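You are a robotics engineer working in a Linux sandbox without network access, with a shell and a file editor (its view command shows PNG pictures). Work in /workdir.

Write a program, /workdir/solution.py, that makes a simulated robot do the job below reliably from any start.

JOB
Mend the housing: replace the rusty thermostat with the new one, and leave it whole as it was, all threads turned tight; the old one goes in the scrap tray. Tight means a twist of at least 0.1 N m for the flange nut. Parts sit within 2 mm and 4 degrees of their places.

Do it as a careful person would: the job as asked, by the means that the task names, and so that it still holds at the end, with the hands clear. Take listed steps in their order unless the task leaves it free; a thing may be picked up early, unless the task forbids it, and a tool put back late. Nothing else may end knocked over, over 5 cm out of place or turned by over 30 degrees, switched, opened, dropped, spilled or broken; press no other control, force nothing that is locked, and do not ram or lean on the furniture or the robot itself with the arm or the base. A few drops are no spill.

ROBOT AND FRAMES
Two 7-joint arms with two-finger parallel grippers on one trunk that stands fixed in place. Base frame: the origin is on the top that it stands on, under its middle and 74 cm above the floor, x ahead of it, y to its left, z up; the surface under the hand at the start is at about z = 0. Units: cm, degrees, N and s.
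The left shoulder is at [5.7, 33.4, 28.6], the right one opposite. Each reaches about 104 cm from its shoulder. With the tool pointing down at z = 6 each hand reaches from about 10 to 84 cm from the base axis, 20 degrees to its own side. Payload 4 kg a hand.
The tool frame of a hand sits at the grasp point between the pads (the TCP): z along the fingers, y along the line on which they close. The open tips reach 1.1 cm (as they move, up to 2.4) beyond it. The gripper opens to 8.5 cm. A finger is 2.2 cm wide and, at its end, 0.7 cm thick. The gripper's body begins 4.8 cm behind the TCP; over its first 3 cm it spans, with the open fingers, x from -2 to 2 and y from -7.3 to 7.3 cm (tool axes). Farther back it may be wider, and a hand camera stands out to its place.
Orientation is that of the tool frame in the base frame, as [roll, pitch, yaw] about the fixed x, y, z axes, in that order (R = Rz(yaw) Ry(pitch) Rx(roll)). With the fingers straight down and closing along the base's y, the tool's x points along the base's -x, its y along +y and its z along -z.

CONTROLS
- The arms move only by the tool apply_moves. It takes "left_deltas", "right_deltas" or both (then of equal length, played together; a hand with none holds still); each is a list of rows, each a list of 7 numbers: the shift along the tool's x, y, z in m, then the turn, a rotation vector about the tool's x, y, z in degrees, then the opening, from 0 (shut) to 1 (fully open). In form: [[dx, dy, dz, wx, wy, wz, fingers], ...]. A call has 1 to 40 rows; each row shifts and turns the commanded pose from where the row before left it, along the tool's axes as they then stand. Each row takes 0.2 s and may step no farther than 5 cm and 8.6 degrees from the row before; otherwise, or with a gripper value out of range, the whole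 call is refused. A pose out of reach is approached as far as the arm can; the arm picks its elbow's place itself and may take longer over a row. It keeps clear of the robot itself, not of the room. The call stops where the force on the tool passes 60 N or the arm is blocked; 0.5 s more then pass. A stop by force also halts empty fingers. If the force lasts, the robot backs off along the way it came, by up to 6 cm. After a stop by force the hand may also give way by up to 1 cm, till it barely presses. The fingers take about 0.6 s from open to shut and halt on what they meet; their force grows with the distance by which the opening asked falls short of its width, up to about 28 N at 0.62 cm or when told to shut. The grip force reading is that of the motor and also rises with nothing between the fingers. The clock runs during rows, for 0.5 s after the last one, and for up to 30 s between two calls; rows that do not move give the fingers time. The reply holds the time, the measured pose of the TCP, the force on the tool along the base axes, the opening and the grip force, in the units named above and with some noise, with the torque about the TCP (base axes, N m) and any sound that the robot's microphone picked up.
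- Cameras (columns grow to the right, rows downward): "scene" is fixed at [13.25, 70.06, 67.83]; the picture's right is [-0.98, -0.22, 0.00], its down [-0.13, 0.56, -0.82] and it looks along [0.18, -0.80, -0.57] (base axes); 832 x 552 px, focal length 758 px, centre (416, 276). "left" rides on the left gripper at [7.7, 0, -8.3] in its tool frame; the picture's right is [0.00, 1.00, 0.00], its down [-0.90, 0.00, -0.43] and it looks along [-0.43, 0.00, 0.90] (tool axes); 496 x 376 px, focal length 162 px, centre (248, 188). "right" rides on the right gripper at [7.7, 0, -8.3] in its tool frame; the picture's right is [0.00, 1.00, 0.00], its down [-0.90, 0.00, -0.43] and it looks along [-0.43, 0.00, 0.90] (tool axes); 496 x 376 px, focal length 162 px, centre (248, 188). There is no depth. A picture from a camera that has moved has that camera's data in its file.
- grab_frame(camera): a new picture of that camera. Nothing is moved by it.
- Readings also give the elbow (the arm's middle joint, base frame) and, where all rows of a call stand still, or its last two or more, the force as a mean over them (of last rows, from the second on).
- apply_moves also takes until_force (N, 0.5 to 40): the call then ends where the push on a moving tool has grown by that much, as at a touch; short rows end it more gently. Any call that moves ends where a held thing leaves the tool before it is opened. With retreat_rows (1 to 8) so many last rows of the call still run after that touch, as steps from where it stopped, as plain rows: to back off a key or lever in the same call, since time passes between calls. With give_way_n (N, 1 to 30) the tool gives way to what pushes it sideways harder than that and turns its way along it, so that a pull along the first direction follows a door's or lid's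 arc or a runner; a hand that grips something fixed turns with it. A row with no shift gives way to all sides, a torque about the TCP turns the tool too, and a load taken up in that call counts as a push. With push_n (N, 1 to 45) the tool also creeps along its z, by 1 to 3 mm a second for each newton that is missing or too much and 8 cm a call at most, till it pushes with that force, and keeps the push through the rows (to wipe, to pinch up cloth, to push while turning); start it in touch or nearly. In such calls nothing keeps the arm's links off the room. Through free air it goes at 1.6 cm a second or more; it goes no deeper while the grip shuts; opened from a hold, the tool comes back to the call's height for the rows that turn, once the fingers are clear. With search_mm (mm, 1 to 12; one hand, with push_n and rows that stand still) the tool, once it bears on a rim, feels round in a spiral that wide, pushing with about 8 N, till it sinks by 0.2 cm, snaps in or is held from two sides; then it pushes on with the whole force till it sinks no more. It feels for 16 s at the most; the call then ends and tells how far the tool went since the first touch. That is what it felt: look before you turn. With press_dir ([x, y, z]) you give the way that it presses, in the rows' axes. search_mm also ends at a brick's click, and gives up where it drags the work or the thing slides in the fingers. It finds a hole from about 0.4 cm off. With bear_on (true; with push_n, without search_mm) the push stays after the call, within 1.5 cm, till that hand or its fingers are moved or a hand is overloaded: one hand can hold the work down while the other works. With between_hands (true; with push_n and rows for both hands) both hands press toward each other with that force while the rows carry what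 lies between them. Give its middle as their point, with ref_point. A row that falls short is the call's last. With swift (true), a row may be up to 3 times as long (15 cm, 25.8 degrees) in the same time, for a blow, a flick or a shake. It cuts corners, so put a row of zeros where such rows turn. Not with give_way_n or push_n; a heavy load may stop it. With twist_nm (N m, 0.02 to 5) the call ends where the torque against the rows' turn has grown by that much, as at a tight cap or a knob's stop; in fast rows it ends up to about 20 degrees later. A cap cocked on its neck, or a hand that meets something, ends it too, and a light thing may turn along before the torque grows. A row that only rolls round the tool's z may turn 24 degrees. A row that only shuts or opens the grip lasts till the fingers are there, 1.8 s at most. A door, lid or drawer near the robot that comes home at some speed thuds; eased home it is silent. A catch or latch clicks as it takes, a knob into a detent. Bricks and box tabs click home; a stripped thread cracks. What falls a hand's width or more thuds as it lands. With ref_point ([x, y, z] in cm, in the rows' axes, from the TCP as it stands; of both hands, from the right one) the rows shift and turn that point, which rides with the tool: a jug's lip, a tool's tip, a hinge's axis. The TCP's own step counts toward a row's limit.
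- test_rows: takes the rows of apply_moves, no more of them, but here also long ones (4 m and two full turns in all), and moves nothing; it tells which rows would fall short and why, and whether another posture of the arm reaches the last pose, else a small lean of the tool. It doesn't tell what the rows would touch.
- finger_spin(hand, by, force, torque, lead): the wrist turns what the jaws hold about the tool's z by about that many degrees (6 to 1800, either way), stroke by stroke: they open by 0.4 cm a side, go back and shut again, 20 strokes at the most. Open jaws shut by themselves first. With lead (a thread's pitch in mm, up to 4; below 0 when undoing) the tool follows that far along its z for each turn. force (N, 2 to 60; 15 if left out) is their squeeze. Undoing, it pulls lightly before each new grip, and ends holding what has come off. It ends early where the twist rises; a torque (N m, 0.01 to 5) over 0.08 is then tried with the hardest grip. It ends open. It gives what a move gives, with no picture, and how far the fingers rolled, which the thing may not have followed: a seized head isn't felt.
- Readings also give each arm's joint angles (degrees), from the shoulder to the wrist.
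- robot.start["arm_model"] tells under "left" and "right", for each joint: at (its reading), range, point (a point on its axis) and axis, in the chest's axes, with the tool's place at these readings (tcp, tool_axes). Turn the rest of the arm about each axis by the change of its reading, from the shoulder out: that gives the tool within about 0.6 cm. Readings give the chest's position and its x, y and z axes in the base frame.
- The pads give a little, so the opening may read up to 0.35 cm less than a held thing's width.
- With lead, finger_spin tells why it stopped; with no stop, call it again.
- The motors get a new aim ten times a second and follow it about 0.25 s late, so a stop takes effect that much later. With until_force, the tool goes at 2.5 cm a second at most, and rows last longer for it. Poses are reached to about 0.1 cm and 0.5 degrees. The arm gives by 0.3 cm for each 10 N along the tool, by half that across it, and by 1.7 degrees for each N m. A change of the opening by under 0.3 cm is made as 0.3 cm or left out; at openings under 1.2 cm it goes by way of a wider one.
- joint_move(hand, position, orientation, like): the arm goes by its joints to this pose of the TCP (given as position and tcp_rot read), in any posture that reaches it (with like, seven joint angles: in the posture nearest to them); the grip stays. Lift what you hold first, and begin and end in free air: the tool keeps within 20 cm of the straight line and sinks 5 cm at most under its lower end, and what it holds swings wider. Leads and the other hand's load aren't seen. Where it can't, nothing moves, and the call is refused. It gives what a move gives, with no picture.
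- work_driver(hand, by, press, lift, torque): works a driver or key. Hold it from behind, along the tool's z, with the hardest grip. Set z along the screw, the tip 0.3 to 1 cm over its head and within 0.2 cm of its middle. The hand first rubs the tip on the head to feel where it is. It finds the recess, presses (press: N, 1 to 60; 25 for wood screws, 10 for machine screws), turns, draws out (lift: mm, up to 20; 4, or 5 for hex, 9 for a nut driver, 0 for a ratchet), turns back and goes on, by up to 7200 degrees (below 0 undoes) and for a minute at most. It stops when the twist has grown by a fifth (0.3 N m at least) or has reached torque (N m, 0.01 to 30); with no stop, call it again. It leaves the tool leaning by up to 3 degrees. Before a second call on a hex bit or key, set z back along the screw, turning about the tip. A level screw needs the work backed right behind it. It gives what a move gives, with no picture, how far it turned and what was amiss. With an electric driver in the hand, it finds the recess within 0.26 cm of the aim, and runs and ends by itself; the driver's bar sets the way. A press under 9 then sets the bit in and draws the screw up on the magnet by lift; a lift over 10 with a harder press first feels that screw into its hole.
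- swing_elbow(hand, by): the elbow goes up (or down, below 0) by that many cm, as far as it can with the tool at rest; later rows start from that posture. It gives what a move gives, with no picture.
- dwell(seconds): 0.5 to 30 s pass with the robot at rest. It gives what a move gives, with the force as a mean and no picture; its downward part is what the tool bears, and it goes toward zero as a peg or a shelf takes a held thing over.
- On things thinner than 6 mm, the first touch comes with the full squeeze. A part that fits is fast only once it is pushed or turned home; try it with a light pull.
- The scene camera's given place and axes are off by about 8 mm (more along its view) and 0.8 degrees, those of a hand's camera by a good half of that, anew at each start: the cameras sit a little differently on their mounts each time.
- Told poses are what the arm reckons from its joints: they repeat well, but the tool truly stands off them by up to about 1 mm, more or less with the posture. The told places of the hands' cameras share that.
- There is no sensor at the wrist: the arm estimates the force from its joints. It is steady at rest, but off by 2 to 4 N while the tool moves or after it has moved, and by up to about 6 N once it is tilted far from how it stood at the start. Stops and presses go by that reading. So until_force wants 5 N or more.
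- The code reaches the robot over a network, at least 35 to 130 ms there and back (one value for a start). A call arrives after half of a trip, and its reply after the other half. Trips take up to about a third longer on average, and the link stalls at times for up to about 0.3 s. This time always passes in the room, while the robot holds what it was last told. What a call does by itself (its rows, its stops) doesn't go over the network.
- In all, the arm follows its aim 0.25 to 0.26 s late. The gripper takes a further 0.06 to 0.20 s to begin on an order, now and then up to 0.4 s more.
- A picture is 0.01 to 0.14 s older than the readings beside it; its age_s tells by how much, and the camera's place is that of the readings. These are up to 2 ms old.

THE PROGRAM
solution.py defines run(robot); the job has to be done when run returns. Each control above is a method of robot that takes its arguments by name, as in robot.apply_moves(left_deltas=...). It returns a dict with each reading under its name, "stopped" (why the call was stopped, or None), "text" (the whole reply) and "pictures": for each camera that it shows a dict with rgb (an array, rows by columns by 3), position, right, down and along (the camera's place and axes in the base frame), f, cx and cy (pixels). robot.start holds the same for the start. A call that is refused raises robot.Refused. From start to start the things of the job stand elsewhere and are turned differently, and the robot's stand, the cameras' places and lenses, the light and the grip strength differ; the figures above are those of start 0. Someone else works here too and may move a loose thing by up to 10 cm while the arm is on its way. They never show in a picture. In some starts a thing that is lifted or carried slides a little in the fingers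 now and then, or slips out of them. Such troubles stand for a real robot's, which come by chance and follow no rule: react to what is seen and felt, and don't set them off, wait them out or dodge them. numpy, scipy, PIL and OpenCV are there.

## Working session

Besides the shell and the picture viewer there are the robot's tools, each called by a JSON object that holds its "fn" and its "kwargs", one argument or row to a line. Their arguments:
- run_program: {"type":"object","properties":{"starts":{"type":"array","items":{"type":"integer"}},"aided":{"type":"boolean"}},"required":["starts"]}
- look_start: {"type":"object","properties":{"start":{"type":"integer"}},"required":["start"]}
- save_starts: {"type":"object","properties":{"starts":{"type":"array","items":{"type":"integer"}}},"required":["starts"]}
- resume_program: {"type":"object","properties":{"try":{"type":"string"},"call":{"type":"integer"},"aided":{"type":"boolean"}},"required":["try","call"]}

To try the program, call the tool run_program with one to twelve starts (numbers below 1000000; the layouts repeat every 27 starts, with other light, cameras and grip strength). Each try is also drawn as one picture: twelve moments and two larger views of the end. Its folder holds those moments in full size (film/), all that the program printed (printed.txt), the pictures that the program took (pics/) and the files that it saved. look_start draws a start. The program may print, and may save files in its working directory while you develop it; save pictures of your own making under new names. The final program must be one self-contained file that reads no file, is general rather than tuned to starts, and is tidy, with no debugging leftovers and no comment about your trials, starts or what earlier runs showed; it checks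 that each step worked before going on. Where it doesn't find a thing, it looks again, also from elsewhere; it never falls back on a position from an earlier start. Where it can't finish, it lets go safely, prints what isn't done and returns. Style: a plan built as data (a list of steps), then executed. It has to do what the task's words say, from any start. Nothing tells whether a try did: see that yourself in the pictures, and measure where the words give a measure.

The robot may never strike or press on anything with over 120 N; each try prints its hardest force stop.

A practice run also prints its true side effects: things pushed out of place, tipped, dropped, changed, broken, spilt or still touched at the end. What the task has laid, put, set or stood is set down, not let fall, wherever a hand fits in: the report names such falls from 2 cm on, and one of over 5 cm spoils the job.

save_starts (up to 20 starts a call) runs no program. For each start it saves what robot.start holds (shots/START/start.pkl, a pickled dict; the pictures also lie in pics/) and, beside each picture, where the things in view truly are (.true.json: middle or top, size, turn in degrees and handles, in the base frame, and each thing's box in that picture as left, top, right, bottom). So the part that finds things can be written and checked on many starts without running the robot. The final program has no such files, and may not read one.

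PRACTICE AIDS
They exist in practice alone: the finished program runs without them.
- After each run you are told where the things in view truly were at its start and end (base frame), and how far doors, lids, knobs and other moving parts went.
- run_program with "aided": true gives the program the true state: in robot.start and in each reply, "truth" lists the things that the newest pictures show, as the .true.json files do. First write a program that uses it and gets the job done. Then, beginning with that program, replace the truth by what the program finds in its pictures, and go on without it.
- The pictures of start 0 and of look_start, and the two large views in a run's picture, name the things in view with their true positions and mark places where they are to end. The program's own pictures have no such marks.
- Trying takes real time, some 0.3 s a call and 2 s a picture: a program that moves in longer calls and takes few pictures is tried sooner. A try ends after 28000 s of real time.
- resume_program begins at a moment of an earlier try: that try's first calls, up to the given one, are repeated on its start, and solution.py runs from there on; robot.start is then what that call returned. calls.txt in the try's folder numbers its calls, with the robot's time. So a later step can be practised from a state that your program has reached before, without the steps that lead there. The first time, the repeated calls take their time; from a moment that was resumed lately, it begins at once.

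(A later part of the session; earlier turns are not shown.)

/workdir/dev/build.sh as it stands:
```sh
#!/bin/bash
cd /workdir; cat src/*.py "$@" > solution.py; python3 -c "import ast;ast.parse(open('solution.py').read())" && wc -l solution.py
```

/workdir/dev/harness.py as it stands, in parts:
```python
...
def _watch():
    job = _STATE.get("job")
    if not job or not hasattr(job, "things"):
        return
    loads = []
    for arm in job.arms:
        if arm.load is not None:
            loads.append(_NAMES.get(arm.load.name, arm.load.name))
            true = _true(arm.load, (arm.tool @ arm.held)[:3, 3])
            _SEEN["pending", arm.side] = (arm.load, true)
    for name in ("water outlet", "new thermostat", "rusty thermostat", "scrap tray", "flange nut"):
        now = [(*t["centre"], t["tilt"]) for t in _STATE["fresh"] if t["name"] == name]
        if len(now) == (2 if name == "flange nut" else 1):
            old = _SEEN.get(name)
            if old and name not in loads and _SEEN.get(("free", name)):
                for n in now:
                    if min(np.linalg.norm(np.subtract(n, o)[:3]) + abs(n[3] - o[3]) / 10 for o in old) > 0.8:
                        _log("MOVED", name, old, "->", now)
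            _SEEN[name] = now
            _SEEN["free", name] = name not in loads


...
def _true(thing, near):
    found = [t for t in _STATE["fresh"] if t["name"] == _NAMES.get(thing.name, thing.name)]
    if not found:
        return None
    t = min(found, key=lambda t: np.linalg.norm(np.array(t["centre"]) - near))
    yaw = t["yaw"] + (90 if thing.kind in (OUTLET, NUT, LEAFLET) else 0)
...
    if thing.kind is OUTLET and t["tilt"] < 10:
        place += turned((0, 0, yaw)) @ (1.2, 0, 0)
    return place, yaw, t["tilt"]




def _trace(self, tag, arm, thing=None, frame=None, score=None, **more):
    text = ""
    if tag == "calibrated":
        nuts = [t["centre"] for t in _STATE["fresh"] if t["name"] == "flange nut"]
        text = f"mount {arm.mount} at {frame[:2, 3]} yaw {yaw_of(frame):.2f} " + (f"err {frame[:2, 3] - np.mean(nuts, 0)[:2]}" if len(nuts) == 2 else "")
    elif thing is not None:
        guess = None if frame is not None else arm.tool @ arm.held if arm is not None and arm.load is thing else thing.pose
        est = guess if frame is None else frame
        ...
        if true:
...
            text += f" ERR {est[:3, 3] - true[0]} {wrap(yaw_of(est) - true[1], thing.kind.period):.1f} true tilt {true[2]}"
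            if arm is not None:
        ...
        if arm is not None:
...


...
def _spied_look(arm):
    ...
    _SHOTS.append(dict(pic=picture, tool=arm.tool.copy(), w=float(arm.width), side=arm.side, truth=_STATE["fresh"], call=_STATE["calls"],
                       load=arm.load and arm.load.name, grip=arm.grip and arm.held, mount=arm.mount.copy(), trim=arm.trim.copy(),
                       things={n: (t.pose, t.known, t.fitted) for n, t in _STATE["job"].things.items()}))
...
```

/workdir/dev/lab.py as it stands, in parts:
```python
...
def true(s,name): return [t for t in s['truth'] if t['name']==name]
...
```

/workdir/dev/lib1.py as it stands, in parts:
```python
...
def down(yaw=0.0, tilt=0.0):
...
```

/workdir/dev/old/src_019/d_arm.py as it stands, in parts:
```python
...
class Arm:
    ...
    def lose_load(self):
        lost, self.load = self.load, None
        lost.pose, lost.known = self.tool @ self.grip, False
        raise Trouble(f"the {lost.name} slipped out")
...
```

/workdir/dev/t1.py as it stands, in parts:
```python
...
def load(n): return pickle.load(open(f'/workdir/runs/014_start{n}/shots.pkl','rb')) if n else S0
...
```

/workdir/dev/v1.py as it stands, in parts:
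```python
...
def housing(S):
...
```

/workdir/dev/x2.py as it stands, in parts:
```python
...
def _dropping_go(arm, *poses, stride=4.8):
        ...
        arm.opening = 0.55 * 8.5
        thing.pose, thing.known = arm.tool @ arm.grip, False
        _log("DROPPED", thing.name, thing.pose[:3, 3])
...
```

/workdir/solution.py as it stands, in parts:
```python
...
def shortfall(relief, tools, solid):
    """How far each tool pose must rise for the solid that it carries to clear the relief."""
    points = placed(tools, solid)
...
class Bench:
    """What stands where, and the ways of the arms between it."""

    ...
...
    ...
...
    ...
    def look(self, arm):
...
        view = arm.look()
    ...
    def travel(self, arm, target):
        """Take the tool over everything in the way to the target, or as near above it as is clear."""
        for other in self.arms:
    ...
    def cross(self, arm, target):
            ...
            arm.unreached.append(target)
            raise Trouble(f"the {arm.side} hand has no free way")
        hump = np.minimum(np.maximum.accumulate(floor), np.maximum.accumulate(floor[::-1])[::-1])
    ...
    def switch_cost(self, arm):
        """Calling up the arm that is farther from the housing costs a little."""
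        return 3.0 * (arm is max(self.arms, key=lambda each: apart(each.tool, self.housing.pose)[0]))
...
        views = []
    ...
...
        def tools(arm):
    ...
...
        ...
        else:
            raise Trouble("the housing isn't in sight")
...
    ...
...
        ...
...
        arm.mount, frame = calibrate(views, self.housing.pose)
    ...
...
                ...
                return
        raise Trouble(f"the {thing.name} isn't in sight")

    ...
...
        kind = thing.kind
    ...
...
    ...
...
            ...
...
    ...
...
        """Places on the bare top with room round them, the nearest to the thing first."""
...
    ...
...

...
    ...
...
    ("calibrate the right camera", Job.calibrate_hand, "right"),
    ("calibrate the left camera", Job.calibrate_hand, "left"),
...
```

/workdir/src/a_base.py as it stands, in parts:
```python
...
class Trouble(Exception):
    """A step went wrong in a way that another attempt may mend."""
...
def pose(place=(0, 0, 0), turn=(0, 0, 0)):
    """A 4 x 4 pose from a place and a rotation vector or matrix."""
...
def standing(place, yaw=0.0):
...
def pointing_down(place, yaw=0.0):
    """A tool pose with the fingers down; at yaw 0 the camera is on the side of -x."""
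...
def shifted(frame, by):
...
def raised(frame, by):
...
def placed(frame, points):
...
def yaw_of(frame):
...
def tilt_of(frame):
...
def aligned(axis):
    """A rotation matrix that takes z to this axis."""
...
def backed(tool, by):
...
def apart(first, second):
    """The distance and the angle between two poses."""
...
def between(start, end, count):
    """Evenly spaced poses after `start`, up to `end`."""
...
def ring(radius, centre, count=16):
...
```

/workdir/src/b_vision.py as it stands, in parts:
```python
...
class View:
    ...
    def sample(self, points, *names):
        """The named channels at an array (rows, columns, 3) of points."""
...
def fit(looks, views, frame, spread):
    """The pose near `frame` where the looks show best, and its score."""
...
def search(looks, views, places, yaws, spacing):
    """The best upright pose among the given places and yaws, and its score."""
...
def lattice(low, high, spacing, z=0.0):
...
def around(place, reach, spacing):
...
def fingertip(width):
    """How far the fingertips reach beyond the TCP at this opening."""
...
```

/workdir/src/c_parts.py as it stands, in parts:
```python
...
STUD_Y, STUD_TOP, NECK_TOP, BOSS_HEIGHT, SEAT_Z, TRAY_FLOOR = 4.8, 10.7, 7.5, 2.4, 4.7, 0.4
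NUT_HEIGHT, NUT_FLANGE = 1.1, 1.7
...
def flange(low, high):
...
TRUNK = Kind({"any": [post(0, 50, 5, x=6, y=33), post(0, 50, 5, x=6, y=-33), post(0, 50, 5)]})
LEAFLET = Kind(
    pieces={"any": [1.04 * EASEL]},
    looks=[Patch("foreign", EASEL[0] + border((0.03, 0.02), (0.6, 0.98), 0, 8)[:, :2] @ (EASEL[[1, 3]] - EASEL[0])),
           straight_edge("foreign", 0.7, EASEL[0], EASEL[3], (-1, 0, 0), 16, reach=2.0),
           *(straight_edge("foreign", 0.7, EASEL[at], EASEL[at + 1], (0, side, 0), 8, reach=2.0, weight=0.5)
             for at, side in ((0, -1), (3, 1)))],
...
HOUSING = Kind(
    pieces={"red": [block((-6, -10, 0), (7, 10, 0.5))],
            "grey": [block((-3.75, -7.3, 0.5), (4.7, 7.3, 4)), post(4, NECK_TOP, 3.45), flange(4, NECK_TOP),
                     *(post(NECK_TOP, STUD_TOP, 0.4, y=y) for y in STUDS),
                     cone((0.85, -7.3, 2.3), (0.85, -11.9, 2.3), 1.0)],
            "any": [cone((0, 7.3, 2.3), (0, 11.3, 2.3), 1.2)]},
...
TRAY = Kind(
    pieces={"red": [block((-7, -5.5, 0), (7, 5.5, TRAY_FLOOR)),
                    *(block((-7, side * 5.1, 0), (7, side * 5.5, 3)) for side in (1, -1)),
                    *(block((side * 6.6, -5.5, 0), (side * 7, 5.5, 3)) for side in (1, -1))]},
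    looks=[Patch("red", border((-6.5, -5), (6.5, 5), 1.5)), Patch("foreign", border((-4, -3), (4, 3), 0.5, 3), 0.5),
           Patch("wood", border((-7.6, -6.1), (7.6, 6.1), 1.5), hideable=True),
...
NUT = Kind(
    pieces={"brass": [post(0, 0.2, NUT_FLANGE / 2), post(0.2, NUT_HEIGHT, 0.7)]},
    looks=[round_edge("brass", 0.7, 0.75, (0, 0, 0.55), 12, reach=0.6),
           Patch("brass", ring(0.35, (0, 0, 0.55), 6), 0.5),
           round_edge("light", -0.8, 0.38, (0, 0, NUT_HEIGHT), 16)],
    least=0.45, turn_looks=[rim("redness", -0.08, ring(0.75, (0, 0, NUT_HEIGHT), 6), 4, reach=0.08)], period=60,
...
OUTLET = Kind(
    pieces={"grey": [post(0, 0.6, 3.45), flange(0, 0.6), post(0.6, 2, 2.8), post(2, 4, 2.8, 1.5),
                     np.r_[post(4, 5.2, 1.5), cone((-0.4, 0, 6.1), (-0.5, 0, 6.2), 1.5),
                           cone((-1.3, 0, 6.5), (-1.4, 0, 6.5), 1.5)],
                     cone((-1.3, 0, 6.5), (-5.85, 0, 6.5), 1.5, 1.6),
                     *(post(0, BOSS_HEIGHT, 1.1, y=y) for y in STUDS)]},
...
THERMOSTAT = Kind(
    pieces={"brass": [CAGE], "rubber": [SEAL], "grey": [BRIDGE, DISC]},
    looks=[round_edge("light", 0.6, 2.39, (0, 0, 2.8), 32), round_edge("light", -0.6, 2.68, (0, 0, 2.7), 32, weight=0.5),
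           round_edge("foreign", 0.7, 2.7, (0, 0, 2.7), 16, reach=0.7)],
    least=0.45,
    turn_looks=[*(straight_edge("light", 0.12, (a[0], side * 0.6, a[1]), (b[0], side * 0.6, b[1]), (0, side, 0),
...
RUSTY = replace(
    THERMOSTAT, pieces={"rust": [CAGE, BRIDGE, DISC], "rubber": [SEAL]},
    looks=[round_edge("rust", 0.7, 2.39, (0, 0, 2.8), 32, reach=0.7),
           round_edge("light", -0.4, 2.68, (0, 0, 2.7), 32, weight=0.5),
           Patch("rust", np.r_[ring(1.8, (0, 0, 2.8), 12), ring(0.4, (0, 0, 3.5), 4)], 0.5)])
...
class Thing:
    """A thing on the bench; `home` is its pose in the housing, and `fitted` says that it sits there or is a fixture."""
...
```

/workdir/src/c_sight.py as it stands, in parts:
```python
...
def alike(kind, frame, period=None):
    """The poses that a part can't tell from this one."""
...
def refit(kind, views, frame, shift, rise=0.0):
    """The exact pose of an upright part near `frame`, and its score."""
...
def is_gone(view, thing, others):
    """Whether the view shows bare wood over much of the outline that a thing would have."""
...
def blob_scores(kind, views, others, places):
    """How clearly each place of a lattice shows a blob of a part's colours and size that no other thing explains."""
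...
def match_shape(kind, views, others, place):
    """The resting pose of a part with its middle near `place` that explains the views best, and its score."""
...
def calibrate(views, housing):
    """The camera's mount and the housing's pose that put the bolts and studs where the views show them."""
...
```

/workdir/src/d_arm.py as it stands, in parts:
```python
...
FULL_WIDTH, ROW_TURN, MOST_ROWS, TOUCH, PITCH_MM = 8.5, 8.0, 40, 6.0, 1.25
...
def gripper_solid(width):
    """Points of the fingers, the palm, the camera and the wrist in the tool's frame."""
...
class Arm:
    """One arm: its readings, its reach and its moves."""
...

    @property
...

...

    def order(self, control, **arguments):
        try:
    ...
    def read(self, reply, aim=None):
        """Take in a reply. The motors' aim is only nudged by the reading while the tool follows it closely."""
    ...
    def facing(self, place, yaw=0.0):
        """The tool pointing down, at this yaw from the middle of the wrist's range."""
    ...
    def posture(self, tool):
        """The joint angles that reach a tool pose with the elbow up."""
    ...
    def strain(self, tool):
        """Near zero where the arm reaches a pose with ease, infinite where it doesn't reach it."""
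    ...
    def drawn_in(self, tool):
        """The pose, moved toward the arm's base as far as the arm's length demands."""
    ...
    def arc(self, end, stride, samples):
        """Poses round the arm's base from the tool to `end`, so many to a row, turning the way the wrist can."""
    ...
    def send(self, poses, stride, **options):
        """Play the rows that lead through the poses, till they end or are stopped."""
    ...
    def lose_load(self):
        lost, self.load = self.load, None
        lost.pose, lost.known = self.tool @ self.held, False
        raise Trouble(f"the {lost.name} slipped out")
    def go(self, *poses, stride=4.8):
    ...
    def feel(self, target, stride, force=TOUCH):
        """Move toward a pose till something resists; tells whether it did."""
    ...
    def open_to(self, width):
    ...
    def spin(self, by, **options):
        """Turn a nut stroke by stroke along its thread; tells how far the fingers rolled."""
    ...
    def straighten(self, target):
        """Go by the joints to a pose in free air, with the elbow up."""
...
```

```bash
cd /workdir && cat > src/e_bench.py <<'E'


# ---------------------------------------------------------------- the bench

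CELL, MAP_LOW, MAP_HIGH = 0.2, np.array([-16, -84]), np.array([88, 84])
CELLS = lattice(MAP_LOW, MAP_HIGH, CELL)
LOW, HIGH, TALLEST = 12.0, 34.0, 28.0
CALIBRATION_VIEWS = [(0, 30, 0), (-9, 20, 0), (0, 20, 0), (9, 20, 0), (0, 20, 45), (0, 20, 90), (0, 20, -45), (0, 20, -90)]
LOOKOUTS = [(-4, 0), (-8, 18), (-8, -18), (6, 26), (6, -26), (10, 0), (-16, 0)]


def cells_of(points):
    index = np.clip(np.round((points[..., :2] - MAP_LOW) / CELL).astype(int), 0, np.array(CELLS.shape[:2]) - 1)
    return index[..., 0], index[..., 1]


def disc(radius):
    return cv2.getStructuringElement(cv2.MORPH_ELLIPSE, (2 * round(radius / CELL) + 1,) * 2)


def depth_in(mask):
    return cv2.distanceTransform(mask.astype(np.uint8), cv2.DIST_L2, 5) * CELL


def shortfall(relief, tools, solid):
    """How far each tool pose must rise for the solid that it carries to clear the relief."""
    points = placed(tools, solid)
    return (relief[cells_of(points)] - points[..., 2]).max(axis=-1)


class Bench:
    """What stands where, and the ways of the arms between it."""

    def __init__(self, robot, things):
        self.arms = [Arm(robot, side) for side in ("right", "left")]
        self.things = {thing.name: thing for thing in things}
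        self.housing = self.things["housing"]
        self.bare = np.zeros(CELLS.shape[:2], np.uint8)

    def others(self, thing):
        return [other for other in self.things.values() if other.known and other is not thing]

    def heaps(self):
        """Whatever was never seen as bare top, nor is known, counts as a steep heap."""
        bare = cv2.morphologyEx(cv2.morphologyEx(self.bare, cv2.MORPH_CLOSE, disc(0.6)), cv2.MORPH_OPEN, disc(0.8))
        return np.minimum(4 * depth_in(bare == 0), TALLEST)

    def relief(self, margin, without=None, heaps=True):
        """The height of what stands on each cell, or within a margin of it."""
        heights = self.heaps() if heaps else np.zeros(self.bare.shape, np.float32)
        for thing in self.things.values():
            if thing.pose is not None and thing is not without:
                points = placed(thing.pose, thing.kind.solid)
                np.maximum.at(heights, cells_of(points), points[:, 2])
        return cv2.dilate(heights, disc(margin))

    def note(self, thing, frame):
        thing.pose, thing.known = frame, True
        footprint = np.zeros_like(self.bare)
        footprint[cells_of(placed(frame, thing.kind.solid))] = 1
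        self.bare |= cv2.dilate(footprint, disc(2.0))

    def look(self, arm):
        """Take a picture; note where it shows bare top, and which loose things have left their places."""
        view = arm.look()
        wood, seen = view.sample(CELLS, "wood", "seen")
        self.bare |= (wood * seen > 0.7) & (view.depth(CELLS) > 2)
        if arm.load:
            arm.load.pose = arm.tool @ arm.held
        for thing in self.others(arm.load):
            if not thing.fitted and is_gone(view, thing, self.others(thing)):
                self.trace("gone", None, thing=thing)
                thing.known = False
        return view

    def travel(self, arm, target):
        """Take the tool over everything in the way to the target, or as near above it as is clear."""
        for other in self.arms:
            if other is not arm:
                self.park(other)
        self.cross(arm, target)

    def cross(self, arm, target):
        stride, gap = (2.0, 1.2) if arm.load else (4.5, 1.5)
        way, solid = arm.arc(target, stride, 4), gripper_solid(arm.width)
        if arm.load:
            solid = np.r_[solid, placed(arm.held, arm.load.kind.solid[::7])]
            way[1:-1, 2, 3] = min(way[0, 2, 3], way[-1, 2, 3])
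        else:
            solid = np.r_[solid, gripper_solid(arm.opening)]
            way[1:-1, 2, 3] = np.maximum(way[1:-1, 2, 3], LOW if apart(arm.tool, target)[0] > 6 else 0)
        for margin in (0.6 if arm.load else 1.2, 0.2):
            floor = way[:, 2, 3] + np.maximum(shortfall(self.relief(margin, arm.load), way, solid) + gap, 0)
            if floor.max() < HIGH + 8:
                break
        else:
            arm.unreached.append(target)
            raise Trouble(f"the {arm.side} hand has no free way")
        hump = np.minimum(np.maximum.accumulate(floor), np.maximum.accumulate(floor[::-1])[::-1])
        way[:, 2, 3] = maximum_filter1d(hump, 9)
        if way[0, 2, 3] > arm.aim[2, 3] + 0.2:
            arm.go(*map(arm.drawn_in, between(arm.aim, way[0], 2)), stride=stride * 0.6)
        arm.go(*map(arm.drawn_in, way[4::4]))
        if way[-1, 2, 3] > floor[-1] + 0.3:
            arm.feel(arm.drawn_in(raised(way[-1], floor[-1] - way[-1, 2, 3])), 0.5, 2 * TOUCH)

    def park(self, arm):
        rest = arm.facing(arm.shoulder * (1, 1, 0) + (30, 26 * arm.sign, HIGH))
        if apart(arm.tool, rest)[0] > 3:
            self.cross(arm, raised(arm.aim, HIGH - arm.aim[2, 3]))
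            self.cross(arm, rest)
            if abs(arm.joints[2]) > 25:
                arm.straighten(rest)

    def switch_cost(self, arm):
        """Calling up the arm that is farther from the housing costs a little."""
        return 3.0 * (arm is max(self.arms, key=lambda each: apart(each.tool, self.housing.pose)[0]))

    def views_from(self, arm, tools, count):
        """Pictures from the first few of these tool poses that the arm gets to."""
        views = []
        if not arm.load:
            arm.opening = FULL_WIDTH
        for tool in tools:
            if len(views) < count and arm.strain(tool) < np.inf:
                with suppress(Trouble):
                    self.travel(arm, tool)
                    views.append(self.look(arm))
        return views

    def views_of(self, place, height, stations, count):
        """Pictures of a place from stations (yaw, back, aside) round it, by the arm that reaches most of them."""
        def tools(arm):
            return [arm.facing((*place[:2], height), yaw) @ pose((-back, aside, 0)) for yaw, back, aside in stations]

        arm = min(self.arms, key=lambda each: self.switch_cost(each) + sum(min(each.strain(tool), 6) for tool in tools(each)))
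        return self.views_from(arm, tools(arm), count)

    def find_housing(self):
        for arm in self.arms:
            arm.go(shifted(arm.tool, (0, 3 * arm.sign, max(HIGH + 2 - arm.tool[2, 3], 0))))
        views, leaflet = [], self.things["leaflet"]
        for aside in (-6, -16, 4):
            for arm in self.arms:
                arm.straighten(pointing_down(arm.shoulder * (1, 1, 0) + (30, aside * arm.sign, HIGH), 180))
                views.append(self.look(arm))
            frame, score = search(HOUSING.looks, views, lattice((12, -30), (54, 36), 1.5), np.arange(0, 360, 15), 1.5)
            self.trace("housing", None, score=score)
            if score > HOUSING.least:
                break
        else:
            raise Trouble("the housing isn't in sight")
        self.place_housing(frame)
        frame, score = search(LEAFLET.looks, views, lattice((40, -40), (80, 50), 3), np.arange(-45, 46, 7.5), 3)
        self.trace("leaflet", None, thing=leaflet, frame=frame, score=score)
        if score > LEAFLET.least:
            self.note(leaflet, frame)

    def place_housing(self, frame):
        self.note(self.housing, frame)
        for thing in self.things.values():
            if thing.fitted and thing.home is not None:
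                self.note(thing, frame @ thing.home)

    def calibrate_hand(self, side):
        """The right hand fixes where the housing is; the left hand's readings are trimmed to agree with it."""
        arm, centre = self.arms[side == "left"], self.housing.pose[:3, 3]
        tools = [arm.facing(centre + (0, aside, height), yaw) for aside, height, yaw in CALIBRATION_VIEWS]
        views = self.views_from(arm, tools, len(tools))
        if len(views) < 4:
            raise Trouble(f"the {side} hand doesn't get over the housing")
        arm.mount, frame = calibrate(views, self.housing.pose)
        self.trace("calibrated", arm, frame=frame)
        if side == "right":
            self.place_housing(frame)
        else:
            arm.retrim(centre - frame[:3, 3])

    def find_missing(self):
        for thing in self.things.values():
            if not thing.known and not thing.fitted:
                self.find(thing)

    def find(self, thing):
        """Look for a loose thing from above: first where it was last, then all round the housing."""
        places = [self.housing.pose[:3, 3] + (x, y, 0) for x, y in LOOKOUTS]
        if thing.pose is not None:
            places.insert(0, thing.pose[:3, 3])
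        for place in places:
            views = self.views_of(place, 24, [(-50, 0, 0), (50, 0, 0), (0, 0, 0), (0, 6, 0)], 2)
            if views and (self.spot_tray if thing.kind is TRAY else self.spot_part)(thing, views):
                return
        raise Trouble(f"the {thing.name} isn't in sight")

    def spot_tray(self, tray, views):
        frame, score = search(TRAY.looks, views, lattice((4, -46), (62, 56), 1.5), np.arange(0, 180, 12), 1.5)
        self.trace("tray", None, thing=tray, frame=frame, score=score)
        if score > TRAY.least:
            self.note(tray, frame)
        return tray.known

    def spot_part(self, thing, views):
        """Look closely at the likeliest places, till one of them holds the part."""
        kind = thing.kind
        places = self.lying(thing, lattice((4, -50), (66, 60), 0.3 * kind.radius))
        scores = blob_scores(kind, views, self.others(thing), places) * (self.heaps()[cells_of(places)] < 12)
        if thing.pose is not None:
            scores /= 1 + np.linalg.norm(places - thing.pose[:3, 3], axis=2) / 30
        for _ in range(2):
            place = places.reshape(-1, 3)[scores.argmax()]
            self.trace("blob", None, thing=thing, frame=pose(place), score=scores.max())
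            if scores.max() < 0.06 or self.examine(thing, place):
                break
            scores[np.linalg.norm(places - place, axis=2) < kind.radius + 2] = 0
        return thing.known

    def lying(self, thing, places):
        """The places, lifted to where the middle of a part would be that lies there."""
        places[..., 2] = self.relief(0, thing, heaps=False)[cells_of(places)] + thing.kind.middle[2]
        if thing.home is not None:
            home = placed(self.housing.pose @ thing.home, thing.kind.middle)
            places[np.linalg.norm((places - home)[..., :2], axis=-1) < 0.6 * thing.kind.radius, 2] = home[2]
        return places

    def examine(self, thing, place):
        """Measure how a part lies near a place, from slanting pictures; tells whether it is there."""
        kind, last = thing.kind, thing.pose
        thing.pose, far = pose(place - kind.middle), 9 + kind.radius / 2
        stations = [(-45, 3, far), (-45, 3, -far), (45, 3, -far), (45, 3, far), (0, 3, 0), (90, 0, 0), (-90, 0, 0)]
        views, score = self.views_of(place, place[2] + far, stations, 4), 0.0
        if len(views) > 1:
            places = self.lying(thing, around(place, kind.radius, 0.1 * kind.radius))
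            place = places.reshape(-1, 3)[blob_scores(kind, views, self.others(thing), places).argmax()]
            frame, score = match_shape(kind, views, self.others(thing), place)
            self.trace("examined", None, thing=thing, frame=frame, score=score, views=len(views))
        if score < 0.25:
            thing.pose = last
            return False
        if tilt_of(frame) < 1:
            exact, score = refit(kind, views, frame, 0.1)
            frame = exact if score > 0.75 * kind.least else frame
            home = self.housing.pose @ thing.home
            thing.fitted = apart(frame, home)[0] < 4 and np.hypot(*(frame - home)[:2, 3]) < 0.5
            self.trace("upright", None, thing=thing, frame=frame, score=score, fitted=thing.fitted)
        self.note(thing, frame)
        return True

    def free_places(self, thing, count=6):
        """Places on the bare top with room round them, the nearest to the thing first."""
        room, places = 5.5 + 0.7 * thing.kind.radius, around(self.housing.pose[:3, 3], 36, 1.0).reshape(-1, 3)
        space = depth_in(self.relief(0.2, thing) < 0.05)[cells_of(places)]
        reach = np.array([np.linalg.norm(places[:, :2] - arm.shoulder[:2], axis=1) for arm in self.arms])
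        costs = np.linalg.norm(places - thing.pose[:3, 3] * (1, 1, 0), axis=1) + 4 * np.maximum(room - space, 0)
        costs += 3 * np.maximum(18 - places[:, 0], 0)
        costs[(space < 0.7 * room) | (abs(reach - 46).min(axis=0) > 17)] = np.inf
        found = []
        while len(found) < count and costs.min() < np.inf:
            found.append(places[costs.argmin()])
            costs[np.linalg.norm(places - found[-1], axis=1) < 4] = np.inf
        return found
E
cat > src/f_job.py <<'E'


# ---------------------------------------------------------------- taking and putting

HOVER = 5.0
LEANS = np.array([pose(turn=(x, y, 0)) for x in range(-30, 31, 15) for y in range(-65, 66, 5)])


@dataclass(eq=False)
class Grip:
    """The tool's pose in a part's frame, and the width that the fingers close to there."""
    pose: np.ndarray
    width: float
    cost: float = 0.0


def top_grips(kind):
    return [Grip(pointing_down((0, 0, kind.grip_height), yaw), kind.grip_width)
            for yaw in np.arange(0, 360, min(kind.period, 180))]


def handle_grips(thing):
    """The grips across a part's handles that come from above and keep the fingers off the rest of it."""
    kind, found = thing.kind, []
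    body, angles = cKDTree(kind.solid), range(0, 360, 15)
    turns = np.array([pose(turn=(0, 0, round_it)) @ pose(turn=(0, along_it, 0)) for round_it in angles for along_it in angles])
    for (centre, axis, width), aside, depth in product(kind.handles, (-0.5, 0, 0.5), (0.4, 1.0)):
        grips = pose(centre, aligned(axis)) @ turns @ pose((aside, 0, depth - fingertip(width)))
        tools, fingers = thing.pose @ grips, gripper_solid(width + 0.7)
        fingers = fingers[fingers[:, 2] > -8]
        for grip, tool in zip(grips, tools):
            if (tool[2, 2] < -0.6 and abs(tool[2, 1]) < 0.55 and placed(tool, fingers)[:, 2].min() > 0.1
                    and np.isinf(body.query(placed(grip, fingers), distance_upper_bound=0.25)[0]).all()):
                found.append(Grip(grip, width, 1 + 2 * abs(aside) + (depth < 1) * width + 4 * (1 + tool[2, 2])))
    return found


@lru_cache
def hand_depths(width, play):
    """How far the hand reaches below its TCP at each lean, shut on this width or opened from it."""
    solid = np.r_[gripper_solid(width), gripper_solid(width + play)]
    return -placed(pointing_down((0, 0, 0)) @ LEANS, solid)[..., 2].min(axis=1)


def laying(kind, grip):
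    """The most upright pose, over the origin, in which a grip can leave a part on the top, and its cost."""
    frames = pointing_down((0, 0, 0)) @ LEANS @ np.linalg.inv(grip.pose)
    feet = placed(frames, kind.corners)[..., 2].min(axis=1)
    drops = np.maximum(feet + hand_depths(grip.width, kind.play) + 0.15, 0)
    costs = np.where(drops < 0.8, tilt_of(frames) / 3 + 12 * drops + tilt_of(LEANS) / 20, np.inf)
    at = costs.argmin()
    return shifted(frames[at], (*-placed(frames[at], kind.middle)[:2], drops[at] - feet[at])), costs[at]


class Hands(Bench):
    """Picks parts up and sets them down."""

    def best_goal(self, arm, grip, start, goals, relief=None):
        """The easiest goal for a part in this grip, and its cost; with a relief, the opening hand must clear it."""
        def cost(goal):
            end = goal @ grip.pose
            return arm.strain(end) + abs(arm.posture(end)[6] - roll) / 60 + apart(start, end)[0] / 4

        roll, costs = arm.posture(start)[6], []
        costs = [cost(goal) for goal in goals]
        for at in np.argsort(costs):
            if costs[at] < np.inf and (relief is None or self.is_clear(relief, goals[at] @ grip.pose, grip.width + 2)):
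                return goals[at], costs[at]
        return None, np.inf

    @staticmethod
    def is_clear(relief, tool, opening):
        return shortfall(relief, np.array([backed(tool, by) for by in (0, 2, HOVER)]), gripper_solid(opening)).max() <= 0

    def parking(self, kind, grip, places):
        frame, _ = laying(kind, grip)
        return [standing(place, yaw) @ frame for place in places for yaw in range(0, 360, 30)]

    def choose(self, thing, grips, goals=None):
        """The arm and the grip that take a part most easily to one of the goals, or else to a free place."""
        kind, relief, places = thing.kind, self.relief(0.2, thing), self.free_places(thing)
        starts = []
        for grip in grips:
            tool, cost = thing.pose @ grip.pose, grip.cost + (0 if goals else laying(kind, grip)[1])
            if thing.fitted or self.is_clear(relief, tool, grip.width + kind.play):
                starts += [(cost + arm.strain(tool) + self.switch_cost(arm), arm, grip) for arm in self.arms]
        best, least = None, np.inf
        for cost, arm, grip in sorted(starts, key=lambda start: start[0])[:40]:
            if cost < least:
                ends = (goals,) if goals else (self.parking(kind, grip, places), relief)
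                cost += self.best_goal(arm, grip, thing.pose @ grip.pose, *ends)[1]
                if cost < least:
                    best, least = (arm, grip), cost
        self.trace("chose", None, thing=thing, starts=len(starts), cost=least, grip=best and (best[1].width, tilt_of(thing.pose @ best[1].pose), laying(kind, best[1])[1]))
        return best

    def stands_free(self, thing):
        """Whether a part stands upright on the bare top."""
        under = self.relief(0.2, thing, heaps=False)[cells_of(placed(thing.pose, thing.kind.solid))]
        return not thing.fitted and tilt_of(thing.pose) < 1 and under.max() == 0

    def pick(self, thing, arm, grip):
        """Put the open fingers round a part, after a last look at it, and take hold of it."""
        kind, exact = thing.kind, self.stands_free(thing) and grip.cost == 0
        arm.opening = grip.width + kind.play
        self.travel(arm, backed(thing.pose @ grip.pose, HOVER))
        view = self.look(arm)
        if exact and thing.known:
            frame, score = refit(kind, [view], thing.pose, 0.4)
            self.trace("hover", arm, thing=thing, frame=frame, score=score)
            thing.pose, thing.known = frame, score > kind.least
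        for other in self.things.values():
            if not other.known and not other.fitted:
                raise Trouble(f"the {other.name} isn't where it was")
        target = thing.pose @ grip.pose
        arm.go(backed(target, (target[2, 3] - arm.aim[2, 3]) / target[2, 2]), stride=1.5)
        try:
            if arm.feel(target, 0.5) and arm.feel(target, 0.2):
                raise Trouble(f"the fingers met something at the {thing.name}")
            held = self.spin_off(arm, thing, grip) if thing.fitted and kind is NUT else self.close_on(arm, thing, grip)
        except Trouble:
            thing.known = thing.fitted
            self.back_off(arm, grip.width + kind.play)
            raise
        arm.load, arm.grip, arm.opening, thing.fitted = thing, held, 0, False
        return arm

    def spin_off(self, arm, nut, grip):
        for _ in range(6):
            arm.spin(-1800, force=25)
            self.trace("spun", arm, thing=nut)
            if "come off" in arm.stopped:
                return grip
        raise Trouble(f"the {nut.name} doesn't come off")

    def close_on(self, arm, thing, grip):
        """Shut the fingers; on a nut from above, their width tells its flats from its corners and its flange."""
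        kind = thing.kind
        arm.open_to(0)
        if kind is NUT and grip.cost == 0:
            for turn in (25, 20):
                if grip.width + 0.07 < arm.width < grip.width + 0.27:
                    arm.open_to(grip.width + kind.play)
                    arm.go(arm.aim @ pose(turn=(0, 0, -turn * arm.sign * np.sign(arm.joints[6]))))
                    arm.open_to(0)
            if abs(arm.width - NUT_FLANGE) < 0.13:
                grip = Grip(pose((0, 0, NUT_HEIGHT), (180, 0, 0)) @ grip.pose, NUT_FLANGE, 1)
        self.trace("closed", arm, thing=thing)
        if abs(arm.width - grip.width) > (0.3 if grip.cost == 0 else 0.55):
            raise Trouble(f"the fingers didn't close on the {thing.name}")
        return grip

    def back_off(self, arm, opening):
        arm.load = None
        arm.open_to(opening)
        arm.go(backed(arm.aim, HOVER), stride=2.0)

    def check_hold(self, arm):
        """Measure how an upright load sits between the fingers now; tells whether it shows clearly there."""
        thing, view = arm.load, self.look(arm)
        if arm.grip.cost:
            return False
        spread, least = ((0.1, 0.1, 0.4, 0, 0, 1), 0.8) if thing.kind is OUTLET else ((0, 0, 0.4, 0, 0, 0), 0.3)
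        frame, score = fit(thing.kind.looks, [view], thing.pose, spread)
        self.trace("hold", arm, thing=thing, frame=frame, score=score)
        if score > least:
            arm.grip = replace(arm.grip, pose=np.linalg.inv(frame) @ arm.tool)
        return score > least

    def carry(self, arm, goals, relief=None):
        """Bring the load just above the easiest of the goals, and tell which that is."""
        goal, _ = self.best_goal(arm, arm.grip, arm.tool, goals, relief)
        if goal is None:
            raise Trouble(f"the {arm.side} hand can't bring the {arm.load.name} to a place")
        self.travel(arm, raised(goal @ arm.grip.pose, 1.0))
        self.check_hold(arm)
        return goal

    def lower(self, arm, goal, mouth=0.0):
        """Lower the load till it touches, slowly where it enters; tells how far above its goal it ended."""
        target = goal @ arm.grip.pose
        arm.go(raised(target, arm.aim[2, 3] - target[2, 3]), stride=1.5)
        for height, stride in ((mouth + 0.4, 0.4), (mouth - 0.4, 0.1), (0.4, 0.3), (-0.8, 0.1)):
            if arm.aim[2, 3] > target[2, 3] + height + 0.05 and arm.feel(raised(target, height), stride):
                break
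        self.trace("lowered", arm, thing=arm.load, frame=goal)
        return arm.tool[2, 3] - target[2, 3]

    def set_down(self, arm, goal):
        """Lower the load onto its goal, let go, and see whether it stands there."""
        thing = arm.load
        left = self.lower(arm, goal)
        thing.pose = raised(goal, left * (left > 0.8))
        self.back_off(arm, arm.width + thing.kind.play)
        frame, score = refit(thing.kind, [self.look(arm)], goal, 0.2)
        self.trace("let go", arm, thing=thing, frame=frame, score=score)
        thing.known = False
        if arm.grip.cost == 0 and score > thing.kind.least:
            self.note(thing, frame)

    def put_down(self, arm):
        thing = arm.load
        thing.pose = arm.tool @ arm.held
        goals = self.parking(thing.kind, arm.grip, self.free_places(thing))
        self.set_down(arm, self.carry(arm, goals, self.relief(0.2, thing)))

    def set_aside(self, name):
        """Move a part till it stands upright on the bare top, where a hand can take it from above."""
        thing = self.things[name]
        for _ in range(6):
            self.find_missing()
            grips = top_grips(thing.kind) if tilt_of(thing.pose) < 1 else []
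            if self.stands_free(thing) and self.choose(thing, grips):
                return
            choice = self.choose(thing, grips) or self.choose(thing, handle_grips(thing))
            if not choice:
                thing.known = thing.fitted
                raise Trouble(f"neither hand gets at the {name}")
            self.put_down(self.pick(thing, *choice))
        raise Trouble(f"the {name} doesn't stay upright")

    def fetch(self, thing, goals):
        """Take a part from above, by a grip that suits its goals."""
        self.find_missing()
        if not thing.fitted:
            self.set_aside(thing.name)
        choice = self.choose(thing, top_grips(thing.kind), goals())
        if not choice:
            raise Trouble(f"neither hand can carry the {thing.name}")
        arm = self.pick(thing, *choice)
        if arm.grip.cost:
            raise Trouble(f"the {thing.name} is upside down")
        return arm


# ---------------------------------------------------------------- the job

SEATED_NM, SNUG_NM, ATTEMPTS = 0.15, 0.25, 6


class Job(Hands):
    """The steps of the repair."""

    def scrap(self, name):
        thing, tray = self.things[name], self.things["tray"]

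        def goals():
            return alike(thing.kind, raised(tray.pose, TRAY_FLOOR), 15)

        arm = self.fetch(thing, goals)
        goal = self.carry(arm, goals())
        if not tray.known:
            self.find(tray)
            goal = self.carry(arm, goals())
        self.set_down(arm, goal)
        self.check_scrapped(name)

    def check_scrapped(self, name):
        self.find_missing()
        thing = self.things[name]
        if (abs(placed(np.linalg.inv(self.things["tray"].pose) @ thing.pose, thing.kind.middle)) > (5, 3.5, 4)).any():
            raise Trouble(f"the {name} isn't in the tray")

    def seat(self, name):
        thing = self.things[name]
        goals = alike(thing.kind, self.housing.pose @ thing.home)
        arm = self.fetch(thing, lambda: goals)
        goal = self.carry(arm, goals)
        mouth, slack = (STUD_TOP - NECK_TOP, 0.5) if thing.kind is OUTLET else (0.4, 0.3)
        for offset in [(0, 0, 0), *ring(0.12, 0, 4), *ring(0.24, 0, 8)]:
            if self.lower(arm, shifted(goal, offset), mouth) < slack:
                break
            arm.go(raised(arm.aim, 0.6), stride=0.3)
            if not self.check_hold(arm):
                raise Trouble(f"the {name} has slid in the fingers")
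        else:
            raise Trouble(f"the {name} doesn't go in")
        thing.pose, thing.fitted = goal, True
        self.back_off(arm, arm.width + thing.kind.play)
        self.check_fitted(name)

    def screw_on(self, name):
        nut = self.things[name]
        home = self.housing.pose @ nut.home
        mouth = raised(home, STUD_TOP - home[2, 3])
        goals = alike(NUT, mouth, 30)
        arm = self.fetch(nut, lambda: goals)
        self.start_thread(arm, self.carry(arm, goals))
        arm.load, nut.pose, nut.fitted = None, home, True
        arm.open_to(2.2)
        arm.go(pointing_down(mouth[:3, 3] + (0, 0, NUT.grip_height - 0.2), yaw_of(arm.aim)), stride=0.5)
        self.tighten(arm, nut)
        self.back_off(arm, 2.2)
        self.check_fitted(name)

    def start_thread(self, arm, mouth):
        """Turn the nut onto the end of its stud, till a light pull no longer lifts it."""
        for offset in [(0, 0, 0), *ring(0.15, 0, 4)]:
            self.lower(arm, shifted(mouth, offset))
            arm.send([arm.aim @ pose(turn=(0, 0, 96))], 1.0, push_n=TOUCH)
            height = arm.tool[2, 3]
            arm.feel(raised(arm.aim, 0.9), 0.1)
            self.trace("pulled", arm, thing=arm.load, rise=arm.tool[2, 3] - height)
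            if arm.tool[2, 3] < height + 0.4:
                return
            arm.go(raised(mouth @ arm.grip.pose, 1.0))
            self.check_hold(arm)
        raise Trouble(f"the {arm.load.name} doesn't catch its thread")

    def tighten(self, arm, nut):
        """Spin the nut down till it twice holds the torque without turning on, then snug it."""
        stops = 0
        for _ in range(8):
            rolled = arm.spin(1800, force=20, torque=SEATED_NM)
            self.trace("spun", arm, thing=nut, rolled=rolled)
            stops = "torque asked" in arm.stopped and (stops + 1 if rolled < 60 else 1)
            if stops == 2:
                return arm.spin(40, force=20, torque=SNUG_NM)
        raise Trouble(f"the {nut.name} doesn't get tight")

    def check_fitted(self, *names):
        """See from two sides that parts sit at their places in the housing."""
        for name in names:
            thing = self.things[name]
            place = thing.pose[:3, 3]
            views = self.views_of(place, max(place[2] + thing.kind.grip_height + 4, 19 * self.things["outlet"].fitted),
                                  [(-45, 0, 0), (45, 0, 0), (0, 0, 0), (90, 0, 0)], 2)
            frame, score = refit(thing.kind, views, thing.pose, 0.15, 0.25)
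            self.trace("checked", None, thing=thing, frame=frame, score=score, off=apart(frame, thing.pose), by=(frame - thing.pose)[:3, 3])

    def attempt(self, words, action, *names):
        """Do a step, again from empty hands whenever it goes wrong; tells whether it worked."""
        for _ in range(ATTEMPTS):
            try:
                self.empty_hands()
                action(self, *names)
                return True
            except Trouble as trouble:
                print(f"To {words}: {trouble}.")
        return False

    def empty_hands(self):
        for arm in self.arms:
            if arm.load:
                self.put_down(arm)

    def leave(self):
        """Set down whatever is still held, at a free place or else straight below, and take the hands away."""
        with suppress(Trouble):
            self.empty_hands()
        for arm in self.arms:
            with suppress(Trouble):
                if arm.load:
                    arm.feel(raised(arm.aim, -arm.aim[2, 3]), 0.5)
                    self.back_off(arm, arm.width + 1.5)
            with suppress(Trouble):
                self.park(arm)


PLAN = [
    ("find the housing", Job.find_housing),
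    ("calibrate the left camera", Job.calibrate_hand, "right"),
    ("calibrate the right camera", Job.calibrate_hand, "left"),
    ("find the tray and the new thermostat", Job.find_missing),
    ("take the first nut off", Job.set_aside, "first nut"),
    ("take the second nut off", Job.set_aside, "second nut"),
    ("lift the outlet off", Job.set_aside, "outlet"),
    ("put the rusty thermostat in the tray", Job.scrap, "rusty thermostat"),
    ("seat the new thermostat", Job.seat, "new thermostat"),
    ("put the outlet back", Job.seat, "outlet"),
    ("screw the first nut on", Job.screw_on, "first nut"),
    ("screw the second nut on", Job.screw_on, "second nut"),
    ("see that the rusty thermostat is still in the tray", Job.check_scrapped, "rusty thermostat"),
]


def run(robot):
    job = Job(robot, [
        Thing("trunk", TRUNK, fitted=True, pose=pose(), known=True),
        Thing("housing", HOUSING, fitted=True),
        Thing("leaflet", LEAFLET, fitted=True),
        Thing("tray", TRAY),
        Thing("outlet", OUTLET, standing((0, 0, NECK_TOP)), fitted=True),
        Thing("rusty thermostat", RUSTY, standing((0, 0, SEAT_Z), 90), fitted=True),
        Thing("new thermostat", THERMOSTAT, standing((0, 0, SEAT_Z), 90)),
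        Thing("first nut", NUT, standing((0, STUD_Y, NECK_TOP + BOSS_HEIGHT)), fitted=True),
        Thing("second nut", NUT, standing((0, -STUD_Y, NECK_TOP + BOSS_HEIGHT)), fitted=True)])
    for number, step in enumerate(PLAN):
        if not job.attempt(*step):
            print("Not done:", "; ".join(words for words, *_ in PLAN[number:]))
            break
    job.leave()
E
python3 - <<'E'
p='/workdir/src/f_job.py'; s=open(p).read()
s=s.replace('"calibrate the left camera", Job.calibrate_hand, "right"','"calibrate the right camera", Job.calibrate_hand, "right"').replace('"calibrate the right camera", Job.calibrate_hand, "left"','"calibrate the left camera", Job.calibrate_hand, "left"')
s=s.replace("roll, costs = arm.posture(start)[6], []","roll = arm.posture(start)[6]")
open(p,'w').write(s)
p='/workdir/src/d_arm.py'; s=open(p).read()
s=s.replace('''    def order(self''','''    @property
    def held(self):
        """The load's pose in the tool's frame."""
        return np.linalg.inv(self.grip.pose)

    def retrim(self, by):
        self.trim, self.tool, self.aim = self.trim + by, shifted(self.tool, by), shifted(self.aim, by)

    def order(self''')
s=s.replace("self.tool @ self.grip, False","self.tool @ self.held, False")
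open(p,'w').write(s)
p='/workdir/dev/harness.py'; s=open(p).read()
s=s.replace("arm.tool @ arm.grip","arm.tool @ arm.held").replace("grip=arm.grip,","grip=arm.grip and arm.held,")
s=s.replace("(90 if thing.kind in (OUTLET, NUT) else 0)","(90 if thing.kind in (OUTLET, NUT, LEAFLET) else 0)")
s=s.replace('''    place = np.array([*t["centre"][:2], t["foot_top_z"][0]])
''','''    place = np.array([*t["centre"][:2], t["foot_top_z"][0] if t["tilt"] < 10 else t["centre"][2]])
''')
s=s.replace('''            text += f" ERR {est[:3, 3] - true[0]}''','''            if true[2] >= 10: est = est @ pose((thing.kind.corners.min(0) + thing.kind.corners.max(0)) / 2)
            text += f" ERR {est[:3, 3] - true[0]}''')
s=s.replace("guess = arm.tool @ arm.held if","guess = None if frame is not None else arm.tool @ arm.held if")
open(p,'w').write(s)
E
dev/build.sh dev/harness.py; cat dev/fake.py | head -20
```

```text
1589 solution.py
# dry run of the geometry code with no pictures
import pickle,time
src=''.join(open(f'/workdir/src/{f}').read() for f in sorted(__import__('os').listdir('/workdir/src')))
exec(src)
np.set_printoptions(precision=2,suppress=True,linewidth=200)
class R: start=pickle.load(open('/workdir/shots/0/start.pkl','rb'))
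for side in ('left','right'):
    a=Arm(R,side); print(a.shoulder,a.links,a.joints,a.posture(a.tool),a.strain(a.tool))
    for p,y in (((36,10.8,12.6),0),((36,10.8,12.6),90),((20,-13,6),180),((45,20,3),180),((14,24,6),180)):
        t=pointing_down(p,y); print(p,y,a.posture(t),round(a.strain(t),2))
    w=a.arc(pointing_down((20,-13,6),20),4,1); print([round(a.posture(x)[6]) for x in w], w[-1]-pointing_down((20,-13,6),20))
print(len(gripper_solid(3)))
```

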